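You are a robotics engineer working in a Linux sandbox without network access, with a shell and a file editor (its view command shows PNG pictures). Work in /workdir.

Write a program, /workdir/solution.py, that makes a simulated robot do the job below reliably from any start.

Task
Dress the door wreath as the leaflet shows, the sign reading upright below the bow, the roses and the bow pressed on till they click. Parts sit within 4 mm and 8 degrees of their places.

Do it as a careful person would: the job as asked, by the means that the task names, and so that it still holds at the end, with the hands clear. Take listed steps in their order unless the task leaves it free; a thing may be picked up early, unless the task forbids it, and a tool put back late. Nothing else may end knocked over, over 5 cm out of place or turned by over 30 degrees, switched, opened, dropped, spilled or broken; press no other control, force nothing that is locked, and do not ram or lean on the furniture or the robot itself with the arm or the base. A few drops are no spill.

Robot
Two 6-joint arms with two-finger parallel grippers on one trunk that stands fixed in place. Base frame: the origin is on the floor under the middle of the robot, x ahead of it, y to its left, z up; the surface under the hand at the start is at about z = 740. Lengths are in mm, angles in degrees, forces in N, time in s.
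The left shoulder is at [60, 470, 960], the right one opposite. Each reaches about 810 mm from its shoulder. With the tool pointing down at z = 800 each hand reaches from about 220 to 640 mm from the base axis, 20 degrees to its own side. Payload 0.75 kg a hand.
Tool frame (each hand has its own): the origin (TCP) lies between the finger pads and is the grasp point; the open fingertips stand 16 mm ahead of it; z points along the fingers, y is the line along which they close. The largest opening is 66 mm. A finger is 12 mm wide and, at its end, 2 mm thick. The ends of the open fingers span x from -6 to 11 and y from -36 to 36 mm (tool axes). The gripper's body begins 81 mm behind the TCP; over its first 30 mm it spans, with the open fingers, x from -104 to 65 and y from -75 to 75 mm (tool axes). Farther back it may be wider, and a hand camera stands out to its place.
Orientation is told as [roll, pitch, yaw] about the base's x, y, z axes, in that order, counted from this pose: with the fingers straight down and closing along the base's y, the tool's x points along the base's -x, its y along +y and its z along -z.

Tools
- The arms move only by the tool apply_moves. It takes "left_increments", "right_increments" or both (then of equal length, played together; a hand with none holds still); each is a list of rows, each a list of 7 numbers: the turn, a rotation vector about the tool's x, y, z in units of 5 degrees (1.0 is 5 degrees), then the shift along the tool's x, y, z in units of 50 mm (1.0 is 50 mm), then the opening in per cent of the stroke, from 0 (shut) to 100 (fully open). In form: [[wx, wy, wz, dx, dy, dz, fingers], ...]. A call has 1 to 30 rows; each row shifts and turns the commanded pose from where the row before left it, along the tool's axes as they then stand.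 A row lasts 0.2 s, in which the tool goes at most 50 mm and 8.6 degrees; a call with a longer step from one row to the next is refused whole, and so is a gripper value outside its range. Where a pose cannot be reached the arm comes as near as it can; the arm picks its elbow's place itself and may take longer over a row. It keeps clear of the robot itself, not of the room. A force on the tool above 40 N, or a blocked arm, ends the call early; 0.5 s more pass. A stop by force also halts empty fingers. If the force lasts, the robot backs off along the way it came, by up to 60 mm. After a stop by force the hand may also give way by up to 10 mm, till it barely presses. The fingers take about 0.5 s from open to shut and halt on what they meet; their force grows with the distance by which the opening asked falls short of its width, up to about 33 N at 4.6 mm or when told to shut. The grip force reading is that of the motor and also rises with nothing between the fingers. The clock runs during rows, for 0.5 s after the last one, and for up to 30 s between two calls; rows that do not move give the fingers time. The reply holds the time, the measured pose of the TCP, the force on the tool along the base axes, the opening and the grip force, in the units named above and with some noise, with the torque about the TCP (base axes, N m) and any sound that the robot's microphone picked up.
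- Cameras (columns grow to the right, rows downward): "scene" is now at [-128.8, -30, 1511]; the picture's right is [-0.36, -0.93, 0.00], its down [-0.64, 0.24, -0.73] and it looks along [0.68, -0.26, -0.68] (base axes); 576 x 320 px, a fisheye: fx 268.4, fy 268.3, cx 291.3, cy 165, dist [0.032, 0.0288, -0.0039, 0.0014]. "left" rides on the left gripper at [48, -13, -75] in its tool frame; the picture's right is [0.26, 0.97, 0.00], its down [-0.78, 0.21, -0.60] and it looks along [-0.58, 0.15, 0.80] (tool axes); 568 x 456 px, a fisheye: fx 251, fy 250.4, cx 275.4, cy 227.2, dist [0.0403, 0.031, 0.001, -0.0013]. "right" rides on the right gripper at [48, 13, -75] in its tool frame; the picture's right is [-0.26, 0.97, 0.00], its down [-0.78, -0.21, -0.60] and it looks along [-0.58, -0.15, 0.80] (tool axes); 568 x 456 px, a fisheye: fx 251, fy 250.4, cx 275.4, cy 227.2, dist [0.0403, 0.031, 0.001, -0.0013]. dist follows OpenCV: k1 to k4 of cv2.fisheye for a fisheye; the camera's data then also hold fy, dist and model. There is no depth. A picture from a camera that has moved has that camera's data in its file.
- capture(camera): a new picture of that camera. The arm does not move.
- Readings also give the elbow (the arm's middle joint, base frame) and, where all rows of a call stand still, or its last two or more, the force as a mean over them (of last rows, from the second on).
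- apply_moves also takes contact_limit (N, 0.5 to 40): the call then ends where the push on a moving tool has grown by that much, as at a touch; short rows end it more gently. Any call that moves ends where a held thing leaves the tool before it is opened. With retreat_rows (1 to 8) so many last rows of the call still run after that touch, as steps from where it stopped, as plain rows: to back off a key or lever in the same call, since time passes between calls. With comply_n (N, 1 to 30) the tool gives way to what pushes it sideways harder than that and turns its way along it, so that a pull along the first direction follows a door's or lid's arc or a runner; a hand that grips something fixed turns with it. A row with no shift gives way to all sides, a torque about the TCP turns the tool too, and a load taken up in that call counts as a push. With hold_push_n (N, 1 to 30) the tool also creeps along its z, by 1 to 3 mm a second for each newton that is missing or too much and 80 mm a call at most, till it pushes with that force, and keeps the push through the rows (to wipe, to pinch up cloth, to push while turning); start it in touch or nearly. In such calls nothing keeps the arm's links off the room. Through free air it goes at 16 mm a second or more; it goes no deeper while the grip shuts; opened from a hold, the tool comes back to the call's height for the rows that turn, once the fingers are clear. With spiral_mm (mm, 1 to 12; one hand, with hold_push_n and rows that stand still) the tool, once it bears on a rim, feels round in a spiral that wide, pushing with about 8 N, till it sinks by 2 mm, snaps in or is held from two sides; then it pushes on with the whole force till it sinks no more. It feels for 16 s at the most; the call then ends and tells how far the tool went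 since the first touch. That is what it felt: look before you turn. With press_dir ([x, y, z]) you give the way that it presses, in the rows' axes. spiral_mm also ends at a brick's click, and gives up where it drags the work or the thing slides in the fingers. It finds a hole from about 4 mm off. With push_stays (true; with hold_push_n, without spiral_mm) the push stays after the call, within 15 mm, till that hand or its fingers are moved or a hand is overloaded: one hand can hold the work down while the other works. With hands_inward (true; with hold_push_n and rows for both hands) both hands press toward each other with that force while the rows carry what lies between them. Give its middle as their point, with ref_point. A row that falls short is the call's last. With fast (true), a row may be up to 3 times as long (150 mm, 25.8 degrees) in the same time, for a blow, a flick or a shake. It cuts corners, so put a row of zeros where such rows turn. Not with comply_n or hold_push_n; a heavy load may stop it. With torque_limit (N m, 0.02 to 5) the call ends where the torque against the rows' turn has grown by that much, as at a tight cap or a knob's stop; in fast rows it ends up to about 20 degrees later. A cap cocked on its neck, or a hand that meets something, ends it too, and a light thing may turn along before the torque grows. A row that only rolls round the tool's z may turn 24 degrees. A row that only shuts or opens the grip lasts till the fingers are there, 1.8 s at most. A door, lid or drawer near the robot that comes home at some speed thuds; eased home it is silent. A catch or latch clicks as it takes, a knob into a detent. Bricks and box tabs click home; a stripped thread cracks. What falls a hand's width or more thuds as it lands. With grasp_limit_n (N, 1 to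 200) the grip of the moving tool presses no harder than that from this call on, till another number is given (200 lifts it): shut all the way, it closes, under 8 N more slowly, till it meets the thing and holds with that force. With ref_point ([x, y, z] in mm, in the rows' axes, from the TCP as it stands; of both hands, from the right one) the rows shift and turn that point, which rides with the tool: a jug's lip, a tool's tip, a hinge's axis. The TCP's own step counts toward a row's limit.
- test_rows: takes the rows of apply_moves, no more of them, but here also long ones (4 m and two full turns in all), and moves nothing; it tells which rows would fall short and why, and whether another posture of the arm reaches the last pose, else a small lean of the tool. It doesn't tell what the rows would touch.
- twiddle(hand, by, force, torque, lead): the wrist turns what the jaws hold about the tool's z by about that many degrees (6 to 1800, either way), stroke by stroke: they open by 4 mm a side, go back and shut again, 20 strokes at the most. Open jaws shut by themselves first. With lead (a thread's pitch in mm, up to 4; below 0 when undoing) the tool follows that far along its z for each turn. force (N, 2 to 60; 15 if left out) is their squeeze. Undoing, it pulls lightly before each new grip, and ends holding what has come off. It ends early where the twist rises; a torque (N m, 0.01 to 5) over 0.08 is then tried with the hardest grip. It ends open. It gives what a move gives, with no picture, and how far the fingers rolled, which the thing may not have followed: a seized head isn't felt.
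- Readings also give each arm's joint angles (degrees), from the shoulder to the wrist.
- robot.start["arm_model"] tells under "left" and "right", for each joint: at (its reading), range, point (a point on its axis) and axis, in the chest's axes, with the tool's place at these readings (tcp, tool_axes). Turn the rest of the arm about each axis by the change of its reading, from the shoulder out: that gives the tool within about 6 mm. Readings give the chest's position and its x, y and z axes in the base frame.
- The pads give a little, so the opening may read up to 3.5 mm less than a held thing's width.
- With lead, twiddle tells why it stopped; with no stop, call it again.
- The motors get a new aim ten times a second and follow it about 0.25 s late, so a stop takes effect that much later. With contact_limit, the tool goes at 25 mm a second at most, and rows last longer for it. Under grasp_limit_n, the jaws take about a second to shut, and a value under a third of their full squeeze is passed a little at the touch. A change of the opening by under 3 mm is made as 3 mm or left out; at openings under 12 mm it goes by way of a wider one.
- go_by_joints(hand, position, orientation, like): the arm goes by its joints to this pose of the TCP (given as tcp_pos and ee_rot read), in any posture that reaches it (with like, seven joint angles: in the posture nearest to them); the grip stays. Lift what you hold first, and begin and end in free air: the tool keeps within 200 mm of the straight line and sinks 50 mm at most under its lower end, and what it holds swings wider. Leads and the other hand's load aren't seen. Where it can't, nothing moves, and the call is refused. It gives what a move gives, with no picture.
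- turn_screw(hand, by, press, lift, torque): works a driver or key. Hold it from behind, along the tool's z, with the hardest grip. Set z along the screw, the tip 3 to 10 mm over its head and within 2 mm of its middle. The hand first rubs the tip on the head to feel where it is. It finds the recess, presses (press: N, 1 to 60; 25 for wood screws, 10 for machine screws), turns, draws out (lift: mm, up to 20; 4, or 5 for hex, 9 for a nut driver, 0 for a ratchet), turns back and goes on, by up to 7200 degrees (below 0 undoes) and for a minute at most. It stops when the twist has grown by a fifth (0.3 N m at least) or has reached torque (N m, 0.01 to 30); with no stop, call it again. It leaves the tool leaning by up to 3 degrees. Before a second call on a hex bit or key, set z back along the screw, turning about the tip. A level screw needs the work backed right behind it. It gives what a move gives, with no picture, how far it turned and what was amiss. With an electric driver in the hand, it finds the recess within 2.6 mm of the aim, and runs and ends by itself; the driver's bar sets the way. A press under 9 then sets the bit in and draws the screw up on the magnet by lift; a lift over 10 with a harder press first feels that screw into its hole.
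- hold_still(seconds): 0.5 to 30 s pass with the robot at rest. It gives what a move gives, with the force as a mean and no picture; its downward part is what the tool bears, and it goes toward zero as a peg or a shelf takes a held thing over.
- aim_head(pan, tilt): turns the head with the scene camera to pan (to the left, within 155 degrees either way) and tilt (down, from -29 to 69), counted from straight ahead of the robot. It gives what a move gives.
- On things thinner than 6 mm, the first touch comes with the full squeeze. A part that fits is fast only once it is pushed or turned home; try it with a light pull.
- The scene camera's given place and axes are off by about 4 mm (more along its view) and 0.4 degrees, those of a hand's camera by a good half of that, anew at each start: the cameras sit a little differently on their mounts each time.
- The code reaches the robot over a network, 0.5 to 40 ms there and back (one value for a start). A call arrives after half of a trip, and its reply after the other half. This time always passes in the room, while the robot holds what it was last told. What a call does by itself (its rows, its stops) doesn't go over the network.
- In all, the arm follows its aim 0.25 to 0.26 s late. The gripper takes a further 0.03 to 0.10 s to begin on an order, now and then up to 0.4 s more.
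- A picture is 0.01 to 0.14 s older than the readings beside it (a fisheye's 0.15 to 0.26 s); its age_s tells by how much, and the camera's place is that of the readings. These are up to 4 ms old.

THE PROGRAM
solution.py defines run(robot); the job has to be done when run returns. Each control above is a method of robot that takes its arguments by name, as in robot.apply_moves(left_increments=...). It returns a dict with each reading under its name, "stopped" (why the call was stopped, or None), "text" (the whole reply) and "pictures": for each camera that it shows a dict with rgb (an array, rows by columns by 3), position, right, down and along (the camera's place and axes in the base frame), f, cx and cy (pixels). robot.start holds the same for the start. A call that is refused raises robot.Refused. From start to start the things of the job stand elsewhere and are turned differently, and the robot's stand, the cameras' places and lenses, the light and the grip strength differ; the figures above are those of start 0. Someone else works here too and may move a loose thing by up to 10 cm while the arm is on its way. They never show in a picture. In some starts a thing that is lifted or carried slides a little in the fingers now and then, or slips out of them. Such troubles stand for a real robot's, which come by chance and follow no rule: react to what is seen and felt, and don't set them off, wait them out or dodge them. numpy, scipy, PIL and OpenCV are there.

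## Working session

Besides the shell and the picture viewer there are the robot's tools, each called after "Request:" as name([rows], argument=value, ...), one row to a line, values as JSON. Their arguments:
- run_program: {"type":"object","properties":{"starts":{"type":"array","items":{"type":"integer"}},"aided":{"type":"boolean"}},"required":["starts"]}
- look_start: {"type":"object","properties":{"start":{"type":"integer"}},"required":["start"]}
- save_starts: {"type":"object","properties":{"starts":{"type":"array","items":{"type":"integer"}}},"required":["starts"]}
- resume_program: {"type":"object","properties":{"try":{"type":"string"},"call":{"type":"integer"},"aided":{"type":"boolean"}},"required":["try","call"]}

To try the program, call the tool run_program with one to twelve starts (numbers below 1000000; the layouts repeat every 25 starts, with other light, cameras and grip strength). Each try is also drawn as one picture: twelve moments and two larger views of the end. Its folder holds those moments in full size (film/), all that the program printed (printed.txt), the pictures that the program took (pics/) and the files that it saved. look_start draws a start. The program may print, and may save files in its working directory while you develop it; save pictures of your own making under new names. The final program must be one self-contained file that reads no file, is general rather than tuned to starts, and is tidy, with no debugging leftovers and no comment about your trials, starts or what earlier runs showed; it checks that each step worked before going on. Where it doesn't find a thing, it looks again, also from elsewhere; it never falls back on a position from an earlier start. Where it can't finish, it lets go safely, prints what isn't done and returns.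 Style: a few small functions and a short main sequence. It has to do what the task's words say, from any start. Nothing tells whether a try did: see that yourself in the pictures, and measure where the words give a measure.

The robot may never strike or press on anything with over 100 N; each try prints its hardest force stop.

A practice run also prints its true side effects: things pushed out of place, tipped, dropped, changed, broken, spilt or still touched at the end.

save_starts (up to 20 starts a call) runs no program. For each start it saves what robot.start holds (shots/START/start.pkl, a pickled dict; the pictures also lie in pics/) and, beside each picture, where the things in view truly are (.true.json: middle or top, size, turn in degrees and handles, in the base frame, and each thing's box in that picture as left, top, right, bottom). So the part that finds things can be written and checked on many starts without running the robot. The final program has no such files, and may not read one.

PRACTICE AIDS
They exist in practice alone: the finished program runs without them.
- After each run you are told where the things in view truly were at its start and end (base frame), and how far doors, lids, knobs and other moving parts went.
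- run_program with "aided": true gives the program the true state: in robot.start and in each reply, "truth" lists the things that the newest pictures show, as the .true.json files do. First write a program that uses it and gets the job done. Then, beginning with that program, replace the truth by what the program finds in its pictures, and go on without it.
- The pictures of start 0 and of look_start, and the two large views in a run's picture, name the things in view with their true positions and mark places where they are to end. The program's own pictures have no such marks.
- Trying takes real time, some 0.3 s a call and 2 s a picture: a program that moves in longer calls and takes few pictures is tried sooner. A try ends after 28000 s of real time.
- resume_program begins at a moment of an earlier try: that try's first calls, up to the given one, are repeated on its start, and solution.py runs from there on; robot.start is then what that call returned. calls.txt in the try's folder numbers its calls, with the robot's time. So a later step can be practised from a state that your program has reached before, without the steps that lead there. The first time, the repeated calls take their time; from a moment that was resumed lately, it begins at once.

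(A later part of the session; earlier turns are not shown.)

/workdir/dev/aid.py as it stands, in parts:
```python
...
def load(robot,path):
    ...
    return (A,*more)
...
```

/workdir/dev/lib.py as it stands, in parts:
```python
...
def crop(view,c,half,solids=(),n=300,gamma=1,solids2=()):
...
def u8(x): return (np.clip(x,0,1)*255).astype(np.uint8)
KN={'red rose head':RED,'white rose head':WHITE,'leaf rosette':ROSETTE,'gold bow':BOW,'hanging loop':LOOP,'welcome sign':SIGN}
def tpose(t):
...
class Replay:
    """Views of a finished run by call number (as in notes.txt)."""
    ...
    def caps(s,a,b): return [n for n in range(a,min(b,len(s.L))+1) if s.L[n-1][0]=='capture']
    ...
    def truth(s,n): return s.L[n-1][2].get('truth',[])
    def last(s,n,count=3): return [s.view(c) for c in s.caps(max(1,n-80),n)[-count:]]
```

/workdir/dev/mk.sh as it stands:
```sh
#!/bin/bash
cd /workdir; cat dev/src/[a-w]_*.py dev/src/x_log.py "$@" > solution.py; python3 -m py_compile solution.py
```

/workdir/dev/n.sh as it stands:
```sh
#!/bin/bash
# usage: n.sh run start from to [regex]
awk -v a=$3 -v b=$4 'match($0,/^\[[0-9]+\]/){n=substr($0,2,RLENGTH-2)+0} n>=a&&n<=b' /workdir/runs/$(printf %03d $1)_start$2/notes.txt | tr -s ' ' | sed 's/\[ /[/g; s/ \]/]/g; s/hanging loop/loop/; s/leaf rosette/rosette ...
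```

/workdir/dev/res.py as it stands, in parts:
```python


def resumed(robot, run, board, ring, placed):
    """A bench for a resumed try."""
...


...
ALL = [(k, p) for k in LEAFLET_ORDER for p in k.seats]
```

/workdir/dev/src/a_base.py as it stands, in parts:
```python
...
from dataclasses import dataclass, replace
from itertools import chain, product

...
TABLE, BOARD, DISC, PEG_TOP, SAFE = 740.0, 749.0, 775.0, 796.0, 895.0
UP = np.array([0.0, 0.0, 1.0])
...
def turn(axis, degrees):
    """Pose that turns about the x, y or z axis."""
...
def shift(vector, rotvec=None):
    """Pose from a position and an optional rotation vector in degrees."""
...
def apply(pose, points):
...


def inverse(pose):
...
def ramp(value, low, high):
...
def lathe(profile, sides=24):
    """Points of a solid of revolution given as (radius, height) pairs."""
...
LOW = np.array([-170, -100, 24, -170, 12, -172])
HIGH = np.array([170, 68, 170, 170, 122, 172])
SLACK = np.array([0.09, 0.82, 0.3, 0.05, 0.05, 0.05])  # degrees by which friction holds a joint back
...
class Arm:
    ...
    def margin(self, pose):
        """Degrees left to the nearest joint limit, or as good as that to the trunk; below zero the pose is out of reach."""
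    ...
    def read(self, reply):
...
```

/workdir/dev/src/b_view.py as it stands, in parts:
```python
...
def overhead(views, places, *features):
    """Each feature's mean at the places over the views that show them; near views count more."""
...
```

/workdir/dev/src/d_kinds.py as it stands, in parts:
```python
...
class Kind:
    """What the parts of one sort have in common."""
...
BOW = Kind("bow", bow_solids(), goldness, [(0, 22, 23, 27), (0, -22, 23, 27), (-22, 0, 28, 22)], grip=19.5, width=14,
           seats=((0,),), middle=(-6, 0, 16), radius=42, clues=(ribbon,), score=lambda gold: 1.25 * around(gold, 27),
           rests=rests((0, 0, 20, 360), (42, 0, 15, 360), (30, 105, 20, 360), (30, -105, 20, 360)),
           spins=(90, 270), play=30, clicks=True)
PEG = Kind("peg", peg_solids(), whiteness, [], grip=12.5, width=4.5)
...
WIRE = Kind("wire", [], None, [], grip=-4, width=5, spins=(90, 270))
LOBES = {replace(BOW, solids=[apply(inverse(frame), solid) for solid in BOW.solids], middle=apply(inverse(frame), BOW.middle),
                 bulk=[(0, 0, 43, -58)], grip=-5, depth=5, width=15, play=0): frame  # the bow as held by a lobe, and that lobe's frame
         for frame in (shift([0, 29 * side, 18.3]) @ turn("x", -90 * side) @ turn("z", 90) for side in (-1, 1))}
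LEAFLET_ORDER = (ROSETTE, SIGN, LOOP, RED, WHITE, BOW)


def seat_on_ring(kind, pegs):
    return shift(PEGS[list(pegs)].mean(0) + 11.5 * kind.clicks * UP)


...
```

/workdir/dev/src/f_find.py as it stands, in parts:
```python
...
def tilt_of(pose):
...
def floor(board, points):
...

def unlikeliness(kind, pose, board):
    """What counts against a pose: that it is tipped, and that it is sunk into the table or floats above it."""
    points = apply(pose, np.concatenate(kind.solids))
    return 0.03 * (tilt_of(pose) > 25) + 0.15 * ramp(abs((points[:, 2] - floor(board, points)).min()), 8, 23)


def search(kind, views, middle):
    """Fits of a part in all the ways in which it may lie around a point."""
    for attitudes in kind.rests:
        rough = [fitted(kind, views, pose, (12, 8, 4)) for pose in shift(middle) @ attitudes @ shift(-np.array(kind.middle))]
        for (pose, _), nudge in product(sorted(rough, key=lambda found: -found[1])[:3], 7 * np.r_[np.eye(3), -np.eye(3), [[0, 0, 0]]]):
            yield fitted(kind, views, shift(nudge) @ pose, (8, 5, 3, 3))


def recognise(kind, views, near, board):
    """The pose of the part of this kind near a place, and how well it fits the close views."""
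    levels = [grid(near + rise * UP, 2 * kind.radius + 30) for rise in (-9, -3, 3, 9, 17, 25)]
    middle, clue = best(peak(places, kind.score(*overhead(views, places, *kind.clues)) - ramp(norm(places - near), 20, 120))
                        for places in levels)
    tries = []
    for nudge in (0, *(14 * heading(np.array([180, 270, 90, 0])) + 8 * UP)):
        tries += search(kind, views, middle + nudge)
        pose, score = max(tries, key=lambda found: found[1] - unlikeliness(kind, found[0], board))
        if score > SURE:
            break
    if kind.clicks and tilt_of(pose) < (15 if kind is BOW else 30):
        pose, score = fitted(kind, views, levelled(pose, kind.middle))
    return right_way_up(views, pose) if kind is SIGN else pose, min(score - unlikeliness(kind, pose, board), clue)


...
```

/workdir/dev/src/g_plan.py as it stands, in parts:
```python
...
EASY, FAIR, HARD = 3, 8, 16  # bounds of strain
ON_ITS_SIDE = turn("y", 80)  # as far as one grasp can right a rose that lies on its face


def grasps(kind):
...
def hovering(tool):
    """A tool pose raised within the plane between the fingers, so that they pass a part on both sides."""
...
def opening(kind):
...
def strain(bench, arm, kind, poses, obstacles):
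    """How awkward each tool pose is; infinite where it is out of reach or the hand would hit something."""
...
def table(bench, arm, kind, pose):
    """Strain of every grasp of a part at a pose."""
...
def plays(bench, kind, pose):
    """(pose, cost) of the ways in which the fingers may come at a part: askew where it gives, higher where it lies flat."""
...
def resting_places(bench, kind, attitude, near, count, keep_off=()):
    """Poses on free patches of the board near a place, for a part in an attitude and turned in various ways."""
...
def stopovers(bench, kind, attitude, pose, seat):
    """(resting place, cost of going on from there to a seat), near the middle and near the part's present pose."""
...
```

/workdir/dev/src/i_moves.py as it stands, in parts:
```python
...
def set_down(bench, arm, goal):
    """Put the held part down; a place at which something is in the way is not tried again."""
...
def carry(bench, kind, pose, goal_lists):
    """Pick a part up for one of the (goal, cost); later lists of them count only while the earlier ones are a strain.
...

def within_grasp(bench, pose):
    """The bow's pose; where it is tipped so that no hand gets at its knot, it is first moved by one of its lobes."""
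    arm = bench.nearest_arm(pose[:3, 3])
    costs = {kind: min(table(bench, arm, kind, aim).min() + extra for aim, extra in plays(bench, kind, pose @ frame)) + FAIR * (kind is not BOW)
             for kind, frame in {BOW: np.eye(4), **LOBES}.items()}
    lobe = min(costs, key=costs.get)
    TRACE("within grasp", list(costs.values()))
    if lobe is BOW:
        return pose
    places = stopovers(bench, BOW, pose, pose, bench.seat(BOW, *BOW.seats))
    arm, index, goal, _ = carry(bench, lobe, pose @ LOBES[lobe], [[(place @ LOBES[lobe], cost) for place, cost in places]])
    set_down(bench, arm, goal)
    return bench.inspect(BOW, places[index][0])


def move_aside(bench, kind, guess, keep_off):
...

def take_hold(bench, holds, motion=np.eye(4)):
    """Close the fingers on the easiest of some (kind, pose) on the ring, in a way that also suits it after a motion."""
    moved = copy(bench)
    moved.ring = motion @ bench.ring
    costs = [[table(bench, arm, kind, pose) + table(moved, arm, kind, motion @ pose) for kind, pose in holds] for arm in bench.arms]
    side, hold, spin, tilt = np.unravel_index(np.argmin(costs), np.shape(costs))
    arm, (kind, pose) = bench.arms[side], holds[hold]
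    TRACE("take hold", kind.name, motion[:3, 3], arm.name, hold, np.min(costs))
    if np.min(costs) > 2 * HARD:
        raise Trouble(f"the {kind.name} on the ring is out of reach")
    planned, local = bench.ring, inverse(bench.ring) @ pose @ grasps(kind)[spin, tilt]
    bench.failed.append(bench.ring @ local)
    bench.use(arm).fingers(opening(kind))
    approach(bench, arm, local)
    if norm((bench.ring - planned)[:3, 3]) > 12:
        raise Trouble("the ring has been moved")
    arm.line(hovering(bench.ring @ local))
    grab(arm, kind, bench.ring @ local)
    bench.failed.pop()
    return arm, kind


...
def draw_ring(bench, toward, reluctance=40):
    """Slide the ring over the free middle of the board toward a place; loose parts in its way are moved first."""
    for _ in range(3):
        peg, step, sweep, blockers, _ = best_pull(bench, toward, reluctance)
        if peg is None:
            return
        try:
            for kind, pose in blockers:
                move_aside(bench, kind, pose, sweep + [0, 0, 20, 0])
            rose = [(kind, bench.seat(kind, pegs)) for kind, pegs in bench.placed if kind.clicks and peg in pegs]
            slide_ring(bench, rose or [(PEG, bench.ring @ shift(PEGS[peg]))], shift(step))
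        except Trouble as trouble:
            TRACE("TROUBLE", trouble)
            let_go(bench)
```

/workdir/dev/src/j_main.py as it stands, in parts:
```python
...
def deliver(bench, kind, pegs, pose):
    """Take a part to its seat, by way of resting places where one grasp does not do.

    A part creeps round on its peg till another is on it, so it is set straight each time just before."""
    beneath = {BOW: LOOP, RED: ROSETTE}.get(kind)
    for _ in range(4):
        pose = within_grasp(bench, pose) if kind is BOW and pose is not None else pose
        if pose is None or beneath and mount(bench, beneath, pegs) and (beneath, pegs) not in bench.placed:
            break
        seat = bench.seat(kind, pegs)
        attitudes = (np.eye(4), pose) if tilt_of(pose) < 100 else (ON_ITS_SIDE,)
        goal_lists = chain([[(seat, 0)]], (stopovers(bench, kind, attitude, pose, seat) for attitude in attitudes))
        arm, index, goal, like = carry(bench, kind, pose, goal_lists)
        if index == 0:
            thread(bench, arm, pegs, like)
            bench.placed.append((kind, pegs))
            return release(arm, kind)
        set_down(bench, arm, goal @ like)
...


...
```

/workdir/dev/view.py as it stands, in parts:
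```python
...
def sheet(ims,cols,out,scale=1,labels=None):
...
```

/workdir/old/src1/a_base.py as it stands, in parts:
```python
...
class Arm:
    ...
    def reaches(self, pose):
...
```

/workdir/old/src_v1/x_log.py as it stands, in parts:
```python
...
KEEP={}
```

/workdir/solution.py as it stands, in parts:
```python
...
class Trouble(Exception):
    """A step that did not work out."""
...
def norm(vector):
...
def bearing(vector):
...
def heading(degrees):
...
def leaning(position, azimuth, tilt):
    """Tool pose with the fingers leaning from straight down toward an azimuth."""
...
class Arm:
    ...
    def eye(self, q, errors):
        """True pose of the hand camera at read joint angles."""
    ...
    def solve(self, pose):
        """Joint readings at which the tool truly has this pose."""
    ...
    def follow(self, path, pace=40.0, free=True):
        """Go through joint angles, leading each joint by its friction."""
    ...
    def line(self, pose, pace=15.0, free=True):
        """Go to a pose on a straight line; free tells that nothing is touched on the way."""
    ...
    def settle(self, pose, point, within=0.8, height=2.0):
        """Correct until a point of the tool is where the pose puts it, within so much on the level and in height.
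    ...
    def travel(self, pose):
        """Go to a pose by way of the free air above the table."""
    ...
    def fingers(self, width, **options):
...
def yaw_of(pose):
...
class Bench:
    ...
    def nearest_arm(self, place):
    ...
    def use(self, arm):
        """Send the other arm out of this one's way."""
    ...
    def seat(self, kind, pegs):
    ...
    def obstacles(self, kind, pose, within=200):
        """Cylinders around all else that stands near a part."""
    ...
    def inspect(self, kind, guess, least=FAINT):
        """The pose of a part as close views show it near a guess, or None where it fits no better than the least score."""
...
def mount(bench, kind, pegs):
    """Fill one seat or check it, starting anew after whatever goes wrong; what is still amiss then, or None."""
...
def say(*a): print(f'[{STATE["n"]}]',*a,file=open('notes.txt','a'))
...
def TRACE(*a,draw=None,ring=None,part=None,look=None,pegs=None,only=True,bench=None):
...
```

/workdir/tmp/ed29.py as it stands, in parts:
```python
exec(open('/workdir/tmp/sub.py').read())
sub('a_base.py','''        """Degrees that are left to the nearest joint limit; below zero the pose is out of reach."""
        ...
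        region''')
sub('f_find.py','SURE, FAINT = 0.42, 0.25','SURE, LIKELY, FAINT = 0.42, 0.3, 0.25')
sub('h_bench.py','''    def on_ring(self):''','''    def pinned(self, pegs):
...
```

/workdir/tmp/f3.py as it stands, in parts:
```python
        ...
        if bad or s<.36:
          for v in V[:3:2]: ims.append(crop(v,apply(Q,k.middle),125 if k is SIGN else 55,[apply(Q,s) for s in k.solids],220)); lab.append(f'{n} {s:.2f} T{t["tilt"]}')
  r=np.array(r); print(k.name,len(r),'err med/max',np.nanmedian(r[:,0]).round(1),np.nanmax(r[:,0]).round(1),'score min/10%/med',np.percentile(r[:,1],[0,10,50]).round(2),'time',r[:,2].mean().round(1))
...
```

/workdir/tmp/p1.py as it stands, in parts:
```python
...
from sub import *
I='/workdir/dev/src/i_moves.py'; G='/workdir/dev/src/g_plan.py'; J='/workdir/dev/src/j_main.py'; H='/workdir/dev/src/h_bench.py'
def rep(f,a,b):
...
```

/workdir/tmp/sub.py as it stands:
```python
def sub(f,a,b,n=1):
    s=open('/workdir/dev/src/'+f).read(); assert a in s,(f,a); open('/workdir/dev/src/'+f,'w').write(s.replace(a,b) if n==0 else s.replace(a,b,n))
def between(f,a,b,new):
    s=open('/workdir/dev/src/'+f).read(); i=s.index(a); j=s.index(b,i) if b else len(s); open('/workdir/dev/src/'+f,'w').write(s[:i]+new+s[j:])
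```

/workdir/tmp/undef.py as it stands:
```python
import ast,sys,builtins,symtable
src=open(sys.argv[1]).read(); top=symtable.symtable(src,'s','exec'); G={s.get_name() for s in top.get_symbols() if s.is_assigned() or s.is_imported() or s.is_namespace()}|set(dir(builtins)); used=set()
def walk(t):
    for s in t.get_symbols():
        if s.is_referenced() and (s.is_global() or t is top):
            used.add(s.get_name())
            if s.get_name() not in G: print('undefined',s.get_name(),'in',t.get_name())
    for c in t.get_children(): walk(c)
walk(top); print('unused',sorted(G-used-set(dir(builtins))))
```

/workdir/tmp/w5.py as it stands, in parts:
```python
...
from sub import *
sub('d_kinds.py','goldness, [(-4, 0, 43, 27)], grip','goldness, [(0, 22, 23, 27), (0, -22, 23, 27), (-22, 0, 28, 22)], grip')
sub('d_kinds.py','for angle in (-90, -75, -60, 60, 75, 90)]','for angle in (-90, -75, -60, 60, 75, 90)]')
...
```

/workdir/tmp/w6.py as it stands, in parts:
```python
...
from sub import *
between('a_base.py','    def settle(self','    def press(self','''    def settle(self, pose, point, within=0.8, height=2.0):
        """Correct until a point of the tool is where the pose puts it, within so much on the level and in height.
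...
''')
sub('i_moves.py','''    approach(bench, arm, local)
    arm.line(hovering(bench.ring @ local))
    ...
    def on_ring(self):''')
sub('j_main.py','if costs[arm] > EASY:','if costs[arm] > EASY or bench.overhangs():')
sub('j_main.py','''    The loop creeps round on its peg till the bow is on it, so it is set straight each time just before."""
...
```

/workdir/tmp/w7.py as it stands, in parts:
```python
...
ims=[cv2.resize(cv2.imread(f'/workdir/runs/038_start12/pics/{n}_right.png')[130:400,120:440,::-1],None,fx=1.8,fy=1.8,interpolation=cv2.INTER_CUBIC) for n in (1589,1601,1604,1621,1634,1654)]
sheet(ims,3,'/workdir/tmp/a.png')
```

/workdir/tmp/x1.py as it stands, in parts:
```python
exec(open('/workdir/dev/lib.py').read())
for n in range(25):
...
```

```bash
cd /workdir && cat > tmp/ed.py <<'EOF'
exec(open('/workdir/tmp/sub.py').read())
sub('d_kinds.py','(30, 105, 20, 360), (30, -105, 20, 360)),','(30, 105, 20, 360), (30, -105, 20, 360), (180, 0, 20, 360)),')
EOF
python3 tmp/ed.py; cat > tmp/x2.py <<'EOF'
exec(open('/workdir/dev/lib.py').read())
R=Replay(37,2); board=shift([496.1,-75.4,BOARD])@turn('z',-.78); ims=[]; lab=[]
for n in (1428,1496,1600,1714,1814,2217):
    V=R.last(n); t=[t for t in R.truth(R.caps(1,n)[-1]) if t['name']=='gold bow'][0]
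    near=np.array([*t['centre'][:2],BOARD+14]); t0=time.time(); Q,s=recognise(BOW,V,near,board)
    al=[]
    for A in BOW.rests:
        k=replace(BOW,rests=[A]); p,sc=max(search(k,V,near),key=lambda f:f[1]-unlikeliness(BOW,f[0],board)); al.append((round(tilt_of(p)),round(sc,2),round(sc-unlikeliness(BOW,p,board),2)))
    print(n,t['centre'],t['tilt'],'->',Q[:3,3],round(tilt_of(Q)),round(s,2),al)
    for v in V: ims.append(crop(v,apply(Q,BOW.middle),55,[apply(Q,s) for s in BOW.solids],260)); lab.append(f'{n} {s:.2f}')
sheet(ims,6,'tmp/a.png',1,lab)
EOF
timeout 500 python3 -u tmp/x2.py
```

```text
1428 [512.0, -190.0, 763.0] 179 -> [ 503.82 -186.38  776.35] 175 0.37 [(5, np.float64(0.35), np.float64(0.35)), (14, np.float64(0.37), np.float64(0.37)), (13, np.float64(0.38), np.float64(0.38)), (10, np.float64(0.33), np.float64(0.31)), (175, np.float64(0.4), np.float64(0.37))]
1496 [512.0, -190.0, 763.0] 179 -> [ 504.54 -186.58  775.54] 175 0.4 [(8, np.float64(0.39), np.float64(0.39)), (15, np.float64(0.41), np.float64(0.4)), (12, np.float64(0.41), np.float64(0.4)), (10, np.float64(0.34), np.float64(0.34)), (174, np.float64(0.43), np.float64(0.4))]
1600 [416.0, -294.0, 763.0] 179 -> [ 402.33 -297.66  775.21] 177 0.5 [(11, np.float64(0.47), np.float64(0.47)), (15, np.float64(0.48), np.float64(0.46)), (14, np.float64(0.48), np.float64(0.47)), (14, np.float64(0.48), np.float64(0.46)), (177, np.float64(0.53), np.float64(0.5))]
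1714 [578.0, -183.0, 763.0] 179 -> [ 576.94 -201.14  775.98] 176 0.45 [(3, np.float64(0.37), np.float64(0.37)), (31, np.float64(0.33), np.float64(0.21)), (10, np.float64(0.43), np.float64(0.43)), (11, np.float64(0.43), np.float64(0.43)), (176, np.float64(0.48), np.float64(0.45))]
1814 [578.0, -184.0, 763.0] 179 -> [ 577.43 -202.31  776.22] 177 0.44 [(6, np.float64(0.38), np.float64(0.38)), (30, np.float64(0.33), np.float64(0.21)), (10, np.float64(0.42), np.float64(0.42)), (12, np.float64(0.42), np.float64(0.42)), (176, np.float64(0.47), np.float64(0.44))]
2217 [575.0, -183.0, 763.0] 179 -> [ 576.6  -201.12  775.75] 177 0.42 [(6, np.float64(0.39), np.float64(0.39)), (20, np.float64(0.38), np.float64(0.34)), (9, np.float64(0.32), np.float64(0.32)), (12, np.float64(0.42), np.float64(0.42)), (176, np.float64(0.45), np.float64(0.42))]
```

View /workdir/tmp/a.png

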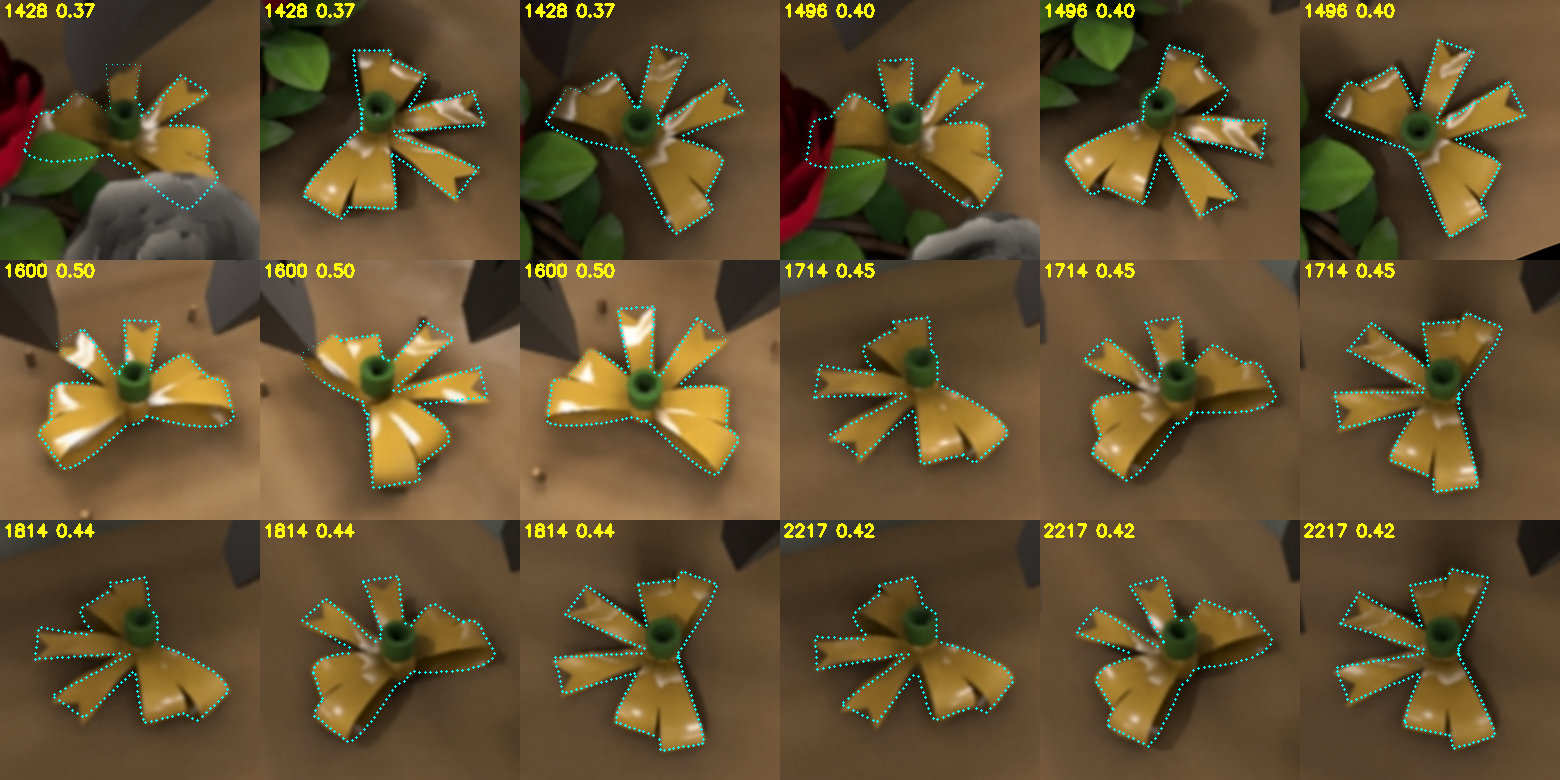

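```bash
cd /workdir && cat > tmp/ed.py <<'EOF'
exec(open('/workdir/tmp/sub.py').read())
between('f_find.py','def unlikeliness','def search','''def unlikeliness(kind, pose, views, board):
    """What counts against a pose: that it is tipped, sunk into the table or afloat, or upside down with no green stem showing."""
    points = apply(pose, np.concatenate(kind.solids))
    stem = overhead(views, apply(pose, lathe([(5, 1)], 8))[None], greenness).mean() if tilt_of(pose) > 120 else 0.4
    return 0.03 * (tilt_of(pose) > 25) + 0.15 * ramp(abs((points[:, 2] - floor(board, points)).min()), 8, 23) + 0.2 * (0.4 - stem)


''')
sub('f_find.py','unlikeliness(kind, found[0], board)','unlikeliness(kind, found[0], views, board)')
sub('f_find.py','unlikeliness(kind, pose, board), clue','unlikeliness(kind, pose, views, board), clue')
EOF
python3 tmp/ed.py; sed -i 's/unlikeliness(BOW,f\[0\],board)/unlikeliness(BOW,f[0],V,board)/; s/unlikeliness(BOW,p,board)/unlikeliness(BOW,p,V,board)/; s/round(sc,2)/round(float(sc),2)/; s/round(sc-\(.*\),2)))$/round(float(sc-\1),2)))/' tmp/x2.py; (timeout 500 python3 -u tmp/x2.py &  timeout 560 python3 -u tmp/f3.py bow; wait); grep -l "180\|179" tmp/w*.py tmp/v*.py | head
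```

```text
21_1 bow  33 32 [ 4.2  2.9 29.5] 3 0.45
1428 [512.0, -190.0, 763.0] 179 -> [ 503.88 -186.35  776.25] 175 0.49 [(5, 0.35, 0.35), (14, 0.37, 0.37), (13, 0.38, 0.38), (10, 0.33, 0.31), (175, 0.4, 0.48)]
1496 [512.0, -190.0, 763.0] 179 -> [ 504.54 -186.58  775.54] 175 0.52 [(8, 0.39, 0.39), (15, 0.41, 0.4), (12, 0.41, 0.4), (10, 0.34, 0.34), (174, 0.43, 0.52)]
1600 [416.0, -294.0, 763.0] 179 -> [ 402.33 -297.66  775.21] 177 0.61 [(11, 0.47, 0.47), (15, 0.48, 0.46), (14, 0.48, 0.47), (14, 0.48, 0.46), (177, 0.53, 0.61)]
1714 [578.0, -183.0, 763.0] 179 -> [ 576.94 -201.14  775.98] 176 0.56 [(3, 0.37, 0.37), (31, 0.33, 0.21), (10, 0.43, 0.43), (11, 0.43, 0.43), (176, 0.48, 0.56)]
1814 [578.0, -184.0, 763.0] 179 -> [ 577.43 -202.31  776.22] 177 0.56 [(6, 0.38, 0.38), (30, 0.33, 0.21), (10, 0.42, 0.42), (12, 0.42, 0.42), (176, 0.47, 0.55)]
2217 [575.0, -183.0, 763.0] 179 -> [ 576.6  -201.12  775.75] 177 0.54 [(6, 0.39, 0.39), (20, 0.38, 0.34), (9, 0.32, 0.32), (12, 0.42, 0.42), (177, 0.45, 0.54)]
20_22 bow  48 52 [-12.5   4.6  19. ] 1 0.32
20_24 bow  48 45 [ 0.4 11.6 13. ] -1 0.42
bow 36 err med/max 4.7 10.0 score min/10%/med [0.32 0.49 0.53] time 6.2
tmp/w1.py
```

```bash
cd /workdir && cat > tmp/ed.py <<'EOF'
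exec(open('/workdir/tmp/sub.py').read())
between('d_kinds.py','LOBES = {','LEAFLET_ORDER','''STEM, *LOBES = (replace(BOW, frame=frame, solids=[apply(inverse(frame), solid) for solid in BOW.solids], play=0,
                        middle=apply(inverse(frame), BOW.middle), **hold) for frame, hold in (
    (shift(14 * UP) @ turn("x", 180), dict(grip=6, width=13, spins=(0, 180))),
    *((shift([0, 29 * side, 18.3]) @ turn("x", -90 * side) @ turn("z", 90), dict(bulk=[(0, 0, 43, -58)], grip=-5, depth=5, width=15))
      for side in (-1, 1))))
''')
EOF
cat tmp/w1.py | head -30; (timeout 560 python3 -u tmp/f3.py red &  timeout 560 python3 -u tmp/f3.py whi; wait)
```

```text
exec(open('/workdir/tmp/ds.py').read())
ims=[]
for tag,V,board,ring,T in surveys((36,35,34,33)):
    for t in T:
        if 'bow' in t['name'] and t['tilt']>20:
            c=np.array(t['centre'],float); s=1 if c[1]<0 else -1
            P=grid([c[0],c[1],BOW.middle[2]+t['foot_top_z'][0]],90,1.0)
            sc=BOW.score(*overhead(V[s],grid([c[0],c[1],761],90),ribbon))
            print(tag,t['centre'],t['tilt'],t['foot_top_z'],sc[20:41,20:41].max().round(2),[round(float(norm(v.pose[:3,3]-c))) for v in V[s]])
            vs=sorted(V[s],key=lambda v:norm(v.pose[:3,3]-c))[:3]
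            for v in vs[:2]:
                ims.append(crop(v,c,70,n=180))
            v=vs[0]; col=v.colour.copy()
            for f in (goldness,warmth,novelty):
                v.colour=np.dstack([f(col)]*3).astype(np.float32); ims.append(crop(v,c,70,n=180))
            v.colour=col
sheet(ims,10,'/workdir/tmp/a.png')
21_2 red rose  56 54 [ 0.2 17.  25.8] 0 0.53
21_5 red rose  54 49 [-1.1 16.2 24.6] 0 0.57
21_6 red rose  54 57 [-0.4 18.  27.5] 0 0.54
21_11 red rose  52 52 [18.   0.4 26.3] 0 0.59
20_13 red rose  53 52 [ 3.3 16.2 26.2] 0 0.55
20_22 red rose  59 58 [-0.  18.4 31.2] 0 0.52
23_13 red rose  53 53 [-3.7 20.  26.3] 0 0.56
red rose 47 err med/max 2.3 8.7 score min/10%/med [0.52 0.56 0.66] time 0.8
20_22 white rose  61 57 [16.9 -7.2 24.9] 0 0.46
white rose 73 err med/max 3.0 8.9 score min/10%/med [0.41 0.45 0.51] time 1.2
```

```bash
cd /workdir && cat > tmp/ed.py <<'EOF'
exec(open('/workdir/tmp/sub.py').read())
between('d_kinds.py','LOBES = {','LEAFLET_ORDER','')
sub('d_kinds.py','''def seat_on_ring''','''def other_hold(frame, **hold):
    """The bow as a kind that is held elsewhere than at its knot, and the frame of that hold."""
    return replace(BOW, solids=[apply(inverse(frame), solid) for solid in BOW.solids], middle=apply(inverse(frame), BOW.middle),
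                   play=0, **hold), frame


STEM, STEM_FRAME = other_hold(shift(14 * UP) @ turn("x", 180), grip=6, width=13, spins=Kind.spins)
LOBES = dict(other_hold(shift([0, 29 * side, 18.3]) @ turn("x", -90 * side) @ turn("z", 90), bulk=[(0, 0, 43, -58)],
                        grip=-5, depth=5, width=15) for side in (-1, 1))


def seat_on_ring''')
between('i_moves.py','def within_grasp','def take_hold','''def move_aside(bench, kind, pose, attitudes, keep_off=(), frame=np.eye(4)):
    """Take a part by a hold in some frame and put it on a free patch, in the first of some attitudes that is easy; where it went."""
    near = bench.nearest_arm(pose[:3, 3]).shoulder * [7, 0.5, 0.8]
    places = ([(goal, 0) for goal in resting_places(bench, kind, attitude @ frame, near, 4, keep_off)] for attitude in attitudes)
    arm, _, goal, like = carry(bench, kind, pose @ frame, places)
    set_down(bench, arm, goal @ like)
    return goal @ inverse(frame)


def move_by_lobe(bench, lobe, pose):
    """Move the tipped bow to where its knot is easier to get at; where it went."""
    places = stopovers(bench, BOW, pose, pose, bench.seat(BOW, *BOW.seats))
    arm, index, goal, _ = carry(bench, lobe, pose @ LOBES[lobe], [[(place @ LOBES[lobe], cost) for place, cost in places]])
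    set_down(bench, arm, goal)
    return places[index][0]


def spin_bow(bench, angle, pose):
    """Spin the bow on its stem by an angle: the shut fingers push the near side of a lobe."""
    arm, tips = bench.use(bench.nearest_arm(pose[:3, 3])), np.array([5, 0, 16])
    sweep = yaw_of(pose) + np.sign(angle) * np.linspace(-52, abs(angle) - 41, 5)
    arc = min((apply(pose, 16 * UP) + 32 * heading(sweep + lobe) for lobe in (-90, 90)), key=lambda arc: norm(arc[0] - arm.shoulder))
    paths = leaning(arc, bearing(arc[0] - arm.shoulder), np.arange(20, 60, 5)[:, None]) @ shift(-tips)
    costs = strain(bench, arm, PEG, paths, bench.obstacles(BOW, pose)).max(1)
    TRACE("spin", angle, costs)
    if costs.min() == np.inf:
        raise Trouble("the bow is out of reach")
    path = paths[costs.argmin()]
    arm.fingers(0)
    arm.travel(hovering(path[0]))
    arm.settle(hovering(path[0]), tips, 1.5, 4)
    arm.line(path[0], 10, free=False)
    arm.settle(path[0], tips, 2, 2)
    arm.follow(arm.solve(path[1:]), 5, free=False)
    arm.line(hovering(path[0]), 10)
    arm.fingers(opening(BOW))
    return pose


def within_grasp(bench, pose):
    """The bow's pose once a hand can get at its knot: it may have to be turned over, spun round or moved by a lobe first."""
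    for _ in range(3):
        arm, foot = bench.nearest_arm(pose[:3, 3]), shift(pose[:3, 3])
        takings = {kind: min(table(bench, arm, kind, aim).min() + extra for aim, extra in plays(bench, kind, pose @ frame))
                   for kind, frame in {BOW: np.eye(4), **LOBES}.items()}
        ways = [(takings[BOW], None, None)] + [(takings[lobe] + FAIR, move_by_lobe, lobe) for lobe in LOBES]
        ways += [(table(bench, arm, BOW, foot @ turn("z", angle) @ inverse(foot) @ pose).min() + (EASY if tilt_of(pose) < 10 else HARD),
                  spin_bow, angle) for angle in (-60, -45, -30, 30, 45, 60)]
        _, way, how = min(ways, key=lambda way: way[0])
        TRACE("within grasp", np.array([way[0] for way in ways]))
        if tilt_of(pose) > 100:
            pose = bench.inspect(BOW, move_aside(bench, STEM, pose, ON_AN_EDGE, frame=STEM_FRAME))
        elif way:
            pose = bench.inspect(BOW, way(bench, how, pose))
        if pose is None or not way and tilt_of(pose) <= 100:
            break
    return pose


''')
sub('i_moves.py','''            for kind, pose in blockers:
                move_aside(bench, kind, pose, sweep + [0, 0, 20, 0])
''','''            for kind, guess in blockers:
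                pose = bench.inspect(kind, guess)
                if pose is not None:
                    move_aside(bench, kind, pose, (np.eye(4), pose), sweep + [0, 0, 20, 0])
''')
sub('g_plan.py','''ON_ITS_SIDE = turn("y", 80)  # as far as one grasp can right a rose that lies on its face
''','''ON_ITS_SIDE = turn("y", 80)  # as far as one grasp can right a rose that lies on its face
ON_AN_EDGE = (ON_ITS_SIDE, turn("x", 75), turn("x", -75), turn("y", -70))  # from these the bow falls toward its stem
''')
EOF
python3 tmp/ed.py; cat > dev/e19.py <<'EOF'


def main(robot):
    KEEP['limit'] = 700
    bench = resumed(robot, '037_start12', (504.2, -9.9, -0.97), (437, -6, 1.0), ALL[:-1])
    bench.sightings = [(BOW, shift([756, -316, 742]), 1)]
    say(mount(bench, BOW, (0,)))
EOF
dev/mk.sh dev/res.py dev/e19.py; python3 tmp/undef.py solution.py
```

```text
unused ['truly']
```

```bash
cd /workdir && cat > tmp/ed.py <<'EOF'
exec(open('/workdir/tmp/sub.py').read())
between('i_moves.py','def within_grasp','def take_hold','''def preparation(bench, pose):
    """The step that makes the bow's knot easier to get at, or None where it is best taken as it lies."""
    if tilt_of(pose) > 100:
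        return partial(move_aside, bench, STEM, pose, ON_AN_EDGE, frame=STEM_FRAME)
    arm, foot = bench.nearest_arm(pose[:3, 3]), shift(pose[:3, 3])
    takings = {kind: min(table(bench, arm, kind, aim).min() + extra for aim, extra in plays(bench, kind, pose @ frame))
               for kind, frame in {BOW: np.eye(4), **LOBES}.items()}
    steps = [(takings[BOW], None)] + [(takings[lobe] + FAIR, partial(move_by_lobe, bench, lobe, pose)) for lobe in LOBES]
    for angle in (-60, -45, -30, 30, 45, 60):
        spun = table(bench, arm, BOW, foot @ turn("z", angle) @ inverse(foot) @ pose).min()
        steps.append((spun + (EASY if tilt_of(pose) < 10 else HARD), partial(spin_bow, bench, pose, angle)))
    TRACE("within grasp", np.array([step[0] for step in steps]))
    return min(steps, key=lambda step: step[0])[1]


def within_grasp(bench, pose):
    """The bow's pose once a hand can get at its knot: it may have to be turned over, spun round or moved by a lobe first."""
    for _ in range(3):
        step = pose is not None and preparation(bench, pose)
        if not step:
            break
        pose = bench.inspect(BOW, step())
    return pose


''')
sub('i_moves.py','def spin_bow(bench, angle, pose)','def spin_bow(bench, pose, angle)')
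sub('a_base.py','from itertools','from functools import partial\nfrom itertools')
sub('j_main.py','if kind is BOW and pose is not None else pose','if kind is BOW else pose')
EOF
python3 tmp/ed.py; dev/mk.sh dev/res.py dev/e19.py; python3 tmp/undef.py solution.py
```

```text
unused ['truly']
```

Request:
resume_program(try="037_start12", call=1505, aided=true)

```text
start 12: the program ran to its end; ended at 2455 s after 323 calls; force stops 0; side effects: none; picture: runs/040_start12/film.png
truly, at the start (base frame, mm): vine ring middle [503.0, -13.0, 772.0], turned -91.0 degrees; leaf rosette middle [685.0, 338.0, 754.0], turned 112.0 degrees; leaf rosette middle [633.0, 196.0, 754.0], turned -66.0 degrees; leaf rosette middle [532.0, 352.0, 754.0], turned 177.0 degrees; leaf rosette middle [480.0, 222.0, 754.0], turned -102.0 degrees; welcome sign middle [397.0, 254.0, 761.0], turned -91.0 degrees; hanging loop middle [605.0, -220.0, 754.0], turned 114.0 degrees; red rose head middle [332.0, -138.0, 771.0], turned -165.0 degrees; red rose head middle [458.0, -287.0, 771.0], turned -91.0 degrees; red rose head middle [590.0, -323.0, 771.0], turned 59.0 degrees; red rose head middle [539.0, -508.0, 762.0], turned -137.0 degrees; white rose head middle [309.0, 118.0, 760.0], turned -7.0 degrees; white rose head middle [505.0, -178.0, 769.0], turned 84.0 degrees; white rose head middle [386.0, -464.0, 760.0], turned -153.0 degrees; gold bow middle [747.0, -318.0, 754.0], turned -95.0 degrees; wreath board middle [508.0, -13.0, 749.0], turned -91.0 degrees
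truly, at the end (base frame, mm): vine ring middle [440.0, -67.0, 772.0], turned -88.0 degrees; leaf rosette middle [510.0, 9.0, 780.0], turned 55.0 degrees; leaf rosette middle [510.0, -136.0, 780.0], turned -161.0 degrees; leaf rosette middle [364.0, 4.0, 780.0], turned 128.0 degrees; leaf rosette middle [372.0, -144.0, 780.0], turned -89.0 degrees; welcome sign middle [439.0, -67.0, 777.0], turned -88.0 degrees; hanging loop middle [571.0, -63.0, 777.0], turned -90.0 degrees; red rose head middle [508.0, 6.0, 808.0], turned -69.0 degrees; red rose head middle [366.0, 1.0, 808.0], turned -130.0 degrees; red rose head middle [513.0, -135.0, 808.0], turned 113.0 degrees; red rose head middle [372.0, -140.0, 808.0], turned -79.0 degrees; white rose head middle [340.0, -71.0, 807.0], turned -9.0 degrees; white rose head middle [443.0, -167.0, 807.0], turned 97.0 degrees; white rose head middle [436.0, 33.0, 807.0], turned -14.0 degrees; gold bow middle [747.0, -318.0, 754.0], turned -95.0 degrees; folded pink t-shirt middle [495.0, 525.0, 771.0], turned -89.0 degrees
34 the bow is out of reach
96 the bow is out of reach
133 the bow is out of reach
170 the bow is out of reach
207 the bow is out of reach
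244 the bow is out of reach
280 the bow is out of reach
317 the bow is out of reach
```

```bash
cd /workdir && W=190 dev/n.sh 40 12 0 140
```

```text
[3] bench
[3] reach bow (0,) right [2.694382806071505, 3.295748221499342]
[21] ring 0.57 [437.7 -5.6 774.9] 1.4 [0.7 0.4 -0.1] ringerr [-5.3 3.4] 0.4 #1
[21] note right [('bow', 741, -315, 0.98)]
[34] inspect bow 0.55 [756.7 -316.2 742.7] 0 -5 parterr [-2.2 2.9 2.7] T 0 yaw 0 #4
[34] within grasp [15 inf inf 9.3 12 inf inf inf inf]
[34] spin -60 [inf inf inf inf inf inf inf inf]
[34] TROUBLE the bow is out of reach
[40] reach bow (0,) right [3.1109577742616468, 3.2251281472324633]
[40] take hold white rose [1.5 -60 0] right 0 0.59
[45] ring 0.61 [438.5 -5.5 774.7] 1.3 [0.7 0.1 -0.2] ringerr [-4.5 3.5] 0.3 #5
[50] grab white rose 45.4 [-0.1 0.1 0.9] [46.4 38.6 78.7 -9.7 53.2 41.9]
[66] ring 0.56 [434.9 -62.8 775.2] 2.1 [-5.1 2.7 0.5] ringerr [-5.1 4.2] 0.1 #6
[84] ring 0.56 [435 -63 774.6] 2.3 [0.1 -0.1 -0.6] ringerr [-5 4] 0.3 #7
[84] note right [('bow', 744, -315, 1.01)]
[96] inspect bow 0.56 [756.6 -316.2 742.9] 0 -5 parterr [-2.4 2.8 2.9] T 0 yaw 0 #10
[96] within grasp [15 inf inf 9.2 11.8 inf inf inf inf]
[96] spin -60 [inf inf inf inf inf inf inf inf]
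[96] TROUBLE the bow is out of reach
[102] reach bow (0,) right [1.332010440731165, inf]
[120] ring 0.55 [435.2 -62.7 774.9] 2.1 [0.2 0.3 0.3] ringerr [-4.8 4.3] 0.1 #11
[120] note right [('bow', 741, -315, 1.0)]
[133] inspect bow 0.55 [756.5 -316.1 742.9] 0 -5 parterr [-2.4 2.9 2.9] T 0 yaw 0 #14
[133] within grasp [15 inf inf 9.2 11.9 inf inf inf inf]
[133] spin -60 [inf inf inf inf inf inf inf inf]
[133] TROUBLE the bow is out of reach
[139] reach bow (0,) right [1.3400501486149958, inf]
```

```bash
cd /workdir && cat > tmp/x3.py <<'EOF'
exec(open('/workdir/dev/lib.py').read())
R=Replay(37,12); arm=R.arms['right']; print(arm.errors)
for d in range(700,780,10):
    P=leaning(arm.shoulder*[1,1,0]+d*heading(12)+758*UP,12,np.arange(25,65,5))@shift([-5,0,-16])
    print(d,arm.margin(P).round(0),arm.margin(hovering(P)).round(0),arm.solve(P[4]).round(0))
EOF
timeout 100 python3 tmp/x3.py
```

```text
[-0.58  0.39 -0.57  2.21  2.    0.63  0.75  2.38 -3.68 -0.2   0.1   0.03 -0.19  0.04 -0.09]
700 [-12.  -2.   4.   7.   2.  -7. -12. -12.] [-12.   1.   7.  10.   5.  -4. -13. -12.] [13. 59. 60. -2. 14. -1.]
710 [-12. -12.   0.   4.   4.  -5. -14. -12.] [-12. -12.   4.   8.   7.  -2. -11. -12.] [13. 61. 55. -2. 16. -1.]
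720 [-12. -12.  -5.   1.   4.  -2. -12. -12.] [-12. -12.  -2.   4.   8.   0.  -9. -12.] [13. 64. 50. -2. 19. -1.]
730 [-12. -12. -12.  -3.   1.   0.  -9. -12.] [-12. -12. -12.   0.   5.   3.  -7. -12.] [13. 67. 44. -2. 22. -1.]
740 [-12. -12. -12. -13.  -3.   0.  -6. -13.] [-12. -12. -12.  -7.   1.   4.  -4. -13.] [13. 71. 36. -2. 26. -1.]
750 [-12. -12. -12. -13.  -9.  -3.  -3. -12.] [-12. -12. -12. -12.  -4.   1.  -1. -10.] [13. 77. 24. -2. 33. -1.]
760 [-12. -12. -12. -13. -15.  -9.  -5.  -9.] [-12. -12. -12. -12. -12.  -4.  -0.  -7.] [13. 83. 12. -2. 39. -1.]
770 [-12. -12. -12. -13. -15. -16. -10.  -7.] [-12. -12. -12. -12. -12. -13.  -5.  -4.] [13. 83. 12. -2. 39. -1.]
```

```bash
cd /workdir && python3 -c "
import pickle
s=pickle.load(open('shots/12/start.pkl','rb'))
for j in s['arm_model']['right']['joints'] if 'joints' in s['arm_model']['right'] else s['arm_model']['right'].items(): print(j)
"; cat > tmp/x4.py <<'EOF'
exec(open('/workdir/dev/lib.py').read())
import collections
mx=[]
for d in sorted(glob.glob('/workdir/runs/0*_start*/log.pkl')):
    try: L=pickle.load(open(d,'rb'))
    except Exception: continue
    try:
        J=np.array([r['right_joint angles'] for n,k,r in L if 'right_joint angles' in r])
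    except Exception: continue
    if len(J) and J[:,1].max()>65: print(d.split('/')[3],J[:,1].max(),J[J[:,1].argmax()])
    for i,(n,k,r) in enumerate(L):
        if 'out of reach' in r.get('text',''): print('  OOR',d.split('/')[3],i,r.get('right_joint angles'),r.get('left_joint angles'),[l for l in r['text'].split('\n') if 'out of reach' in l][0][:100]); break
EOF
timeout 500 python3 -u tmp/x4.py | tail -40
```

```text
('at', [49.93, 4.34, 0.0, 79.7, -0.12, 96.65, 49.82])
('range', [[-175.0, 175.0], [-104.0, 70.0], [0.0, 0.0], [2.0, 178.0], [-175.0, 175.0], [-105.0, 126.0], [-175.0, 175.0]])
('point', [[60.0, -470.0, -48.0], [60.0, -470.0, 0.0], [60.0, -470.0, 0.0], [112.8, -407.2, 294.6], [240.9, -254.9, 315.4], [304.9, -178.8, 325.8], [304.2, -179.9, 221.0]])
('axis', [[0.0, 0.0, 1.0], [-0.7653, 0.6437, 0.0], [0.0, 0.0, 0.0], [-0.7653, 0.6437, 0.0], [0.6402, 0.7612, 0.1038], [-0.7652, 0.6438, -0.002], [-0.0062, -0.0105, -0.9999]])
('slides', [False, False, False, False, False, False, False])
('tcp', [303.7, -180.9, 126.1])
('tool_axes', [[-1.0, -0.0009, 0.0054], [-0.001, 0.9999, -0.0105], [-0.0054, -0.0105, -0.9999]])
022_start7 71.1 [ 61.4  71.1   0.   18.4 -13.9  72.6  20. ]
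  OOR 022_start7 1521 [61.4, 70.8, 0.0, 15.7, -13.7, 74.6, 19.8] [-11.3, 4.8, 0.0, 98.3, -0.8, 76.8, 2.6] right hand out of reach, approached as far as the arm can: row 3 (row 3: joint 2 at its end (1 is at
  OOR 023_start8 819 [13.5, 47.6, 0.0, 53.1, 25.0, 125.1, -146.7] [-14.2, 4.0, 0.0, 98.4, 5.2, 75.3, -3.7] right hand out of reach, approached as far as the arm can: row 4 (row 4: joint 5 at its end (1 is at
024_start5 66.0 [ 38.7  66.    0.   48.7  14.   17.1 -14.9]
  OOR 027_start10 818 [-12.5, 4.0, 0.0, 99.6, 2.1, 74.9, -1.1] [43.0, 66.9, 0.0, 19.2, 30.6, 70.1, -64.4] left hand out of reach, approached as far as the arm can: row 18 (row 18: joint 2 at its end (1 is a
  OOR 027_start14 688 [-12.8, 3.3, 0.0, 100.6, 1.1, 73.3, -1.1] [40.8, 43.9, 0.0, 75.9, -1.1, 39.0, 2.9] left hand out of reach, approached as far as the arm can: row 1 (row 1: the arm can't take that pose
027_start15 66.1 [19.6 66.1  0.  47.9 -9.6 15.5 -0.4]
  OOR 027_start15 1423 [68.5, 7.6, 0.0, 144.4, -76.0, 41.8, -48.5] [-10.1, 7.2, 0.0, 95.8, -0.8, 77.9, 0.2] right hand out of reach, approached as far as the arm can: row 6 (row 6: the arm would meet the robo
027_start17 65.4 [ 43.5  65.4   0.   45.8 -31.4  36.4  47.4]
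  OOR 027_start6 608 [-13.6, 3.7, 0.0, 99.2, 3.0, 76.8, -1.2] [45.8, 41.0, 0.0, 81.0, -2.5, 42.1, 2.3] left hand out of reach, approached as far as the arm can: row 1 (row 1: the arm can't take that pose
027_start8 67.6 [ 32.4  67.6   0.   30.6  44.7  69.8 -78.9]
029_start15 65.8 [19.8 65.8  0.  48.2 -9.8 14.4 -0.4]
  OOR 029_start15 1158 [55.7, 14.0, 0.0, 138.3, -45.8, 26.3, -93.3] [-10.2, 7.2, 0.0, 95.0, -0.9, 79.0, -0.1] right hand out of reach, approached as far as the arm can: row 5 (row 5: the arm would meet the robo
029_start4 65.4 [35.7 65.4  0.  36.8 -6.2 58.7 21.3]
035_start1 67.1 [ 31.4  67.1   0.   33.1  40.8  63.8 -74.4]
035_start24 66.5 [ 49.9  66.5   0.   13.7 -10.6  78.7  27.9]
036_start22 65.1 [ 50.3  65.1   0.   23.1 -14.   70.4  28.5]
037_start12 66.1 [12.4 66.1  0.  46.6 -9.7 16.3 50.3]
037_start5 65.8 [ 38.7  65.8   0.   49.4  15.5  16.5 -16.4]
039_start12 66.6 [  5.   66.6   0.   49.7  62.9  30.4 -84.3]
```

```bash
cd /workdir && cat > tmp/ed.py <<'EOF'
exec(open('/workdir/tmp/sub.py').read())
sub('a_base.py','[170, 68, 170','[170, 69, 170')
between('i_moves.py','def spin_bow','def preparation','''def spin_bow(bench, pose, angle):
    """Spin the bow on its stem by up to an angle: the shut fingers push the near side of a lobe as far as the arm reaches."""
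    arm, tips = bench.use(bench.nearest_arm(pose[:3, 3])), np.array([5, 0, 16])
    sweep = yaw_of(pose) + np.sign(angle) * np.linspace(-52, abs(angle) - 41, 8)
    arc = min((apply(pose, 16 * UP) + 30 * heading(sweep + lobe) for lobe in (-90, 90)), key=lambda arc: norm(arc[0] - arm.shoulder))
    paths = leaning(arc, bearing(arc[0] - arm.shoulder), np.arange(20, 60, 5)[:, None]) @ shift(-tips)
    costs = np.maximum.accumulate(strain(bench, arm, PEG, paths, bench.obstacles(BOW, pose)), 1)
    easiest = np.minimum(costs, 2 * HARD).sum(1).argmin()
    path = paths[easiest][costs[easiest] < np.inf]
    TRACE("spin", angle, costs[easiest], easiest)
    if len(path) < 3:
        raise Trouble("the bow is out of reach")
    arm.fingers(0)
    arm.travel(hovering(path[0]))
    arm.settle(hovering(path[0]), tips, 1.5, 4)
    arm.line(path[0], 10, free=False)
    arm.settle(path[0], tips, 2, 2)
    arm.follow(arm.solve(path[1:]), 5, free=False)
    arm.line(hovering(path[0]), 10)
    arm.fingers(opening(BOW))
    return pose


''')
EOF
python3 tmp/ed.py; sed -i "s/KEEP\['limit'\] = 700/KEEP['limit'] = 400/" dev/e19.py; dev/mk.sh dev/res.py dev/e19.py; python3 tmp/undef.py solution.py
```

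```text
unused ['truly']
```

Request:
resume_program(try="037_start12", call=1505, aided=true)

```text
start 12: the program ran to its end; ended at 2498 s after 328 calls; force stops 0; side effects: none; picture: runs/041_start12/film.png
truly, at the start (base frame, mm): vine ring middle [503.0, -13.0, 772.0], turned -91.0 degrees; leaf rosette middle [685.0, 338.0, 754.0], turned 112.0 degrees; leaf rosette middle [633.0, 196.0, 754.0], turned -66.0 degrees; leaf rosette middle [532.0, 352.0, 754.0], turned 177.0 degrees; leaf rosette middle [480.0, 222.0, 754.0], turned -102.0 degrees; welcome sign middle [397.0, 254.0, 761.0], turned -91.0 degrees; hanging loop middle [605.0, -220.0, 754.0], turned 114.0 degrees; red rose head middle [332.0, -138.0, 771.0], turned -165.0 degrees; red rose head middle [458.0, -287.0, 771.0], turned -91.0 degrees; red rose head middle [590.0, -323.0, 771.0], turned 59.0 degrees; red rose head middle [539.0, -508.0, 762.0], turned -137.0 degrees; white rose head middle [309.0, 118.0, 760.0], turned -7.0 degrees; white rose head middle [505.0, -178.0, 769.0], turned 84.0 degrees; white rose head middle [386.0, -464.0, 760.0], turned -153.0 degrees; gold bow middle [747.0, -318.0, 754.0], turned -95.0 degrees; wreath board middle [508.0, -13.0, 749.0], turned -91.0 degrees
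truly, at the end (base frame, mm): vine ring middle [442.0, -10.0, 772.0], turned -89.0 degrees; leaf rosette middle [514.0, 66.0, 780.0], turned 54.0 degrees; leaf rosette middle [511.0, -80.0, 780.0], turned -162.0 degrees; leaf rosette middle [367.0, 62.0, 780.0], turned 127.0 degrees; leaf rosette middle [374.0, -86.0, 780.0], turned -90.0 degrees; welcome sign middle [442.0, -9.0, 777.0], turned -89.0 degrees; hanging loop middle [575.0, -8.0, 779.0], turned -91.0 degrees; red rose head middle [511.0, 63.0, 808.0], turned -70.0 degrees; red rose head middle [370.0, 60.0, 808.0], turned -130.0 degrees; red rose head middle [515.0, -79.0, 808.0], turned 112.0 degrees; red rose head middle [373.0, -82.0, 808.0], turned -80.0 degrees; white rose head middle [342.0, -12.0, 807.0], turned -10.0 degrees; white rose head middle [445.0, -109.0, 807.0], turned 96.0 degrees; white rose head middle [440.0, 90.0, 807.0], turned -15.0 degrees; gold bow middle [530.0, -7.0, 800.0], turned -89.0 degrees; wreath board middle [508.0, -13.0, 749.0], turned -91.0 degrees
82 the fingers did not close on the bow as they should
146 the fingers did not close on the bow as they should
```

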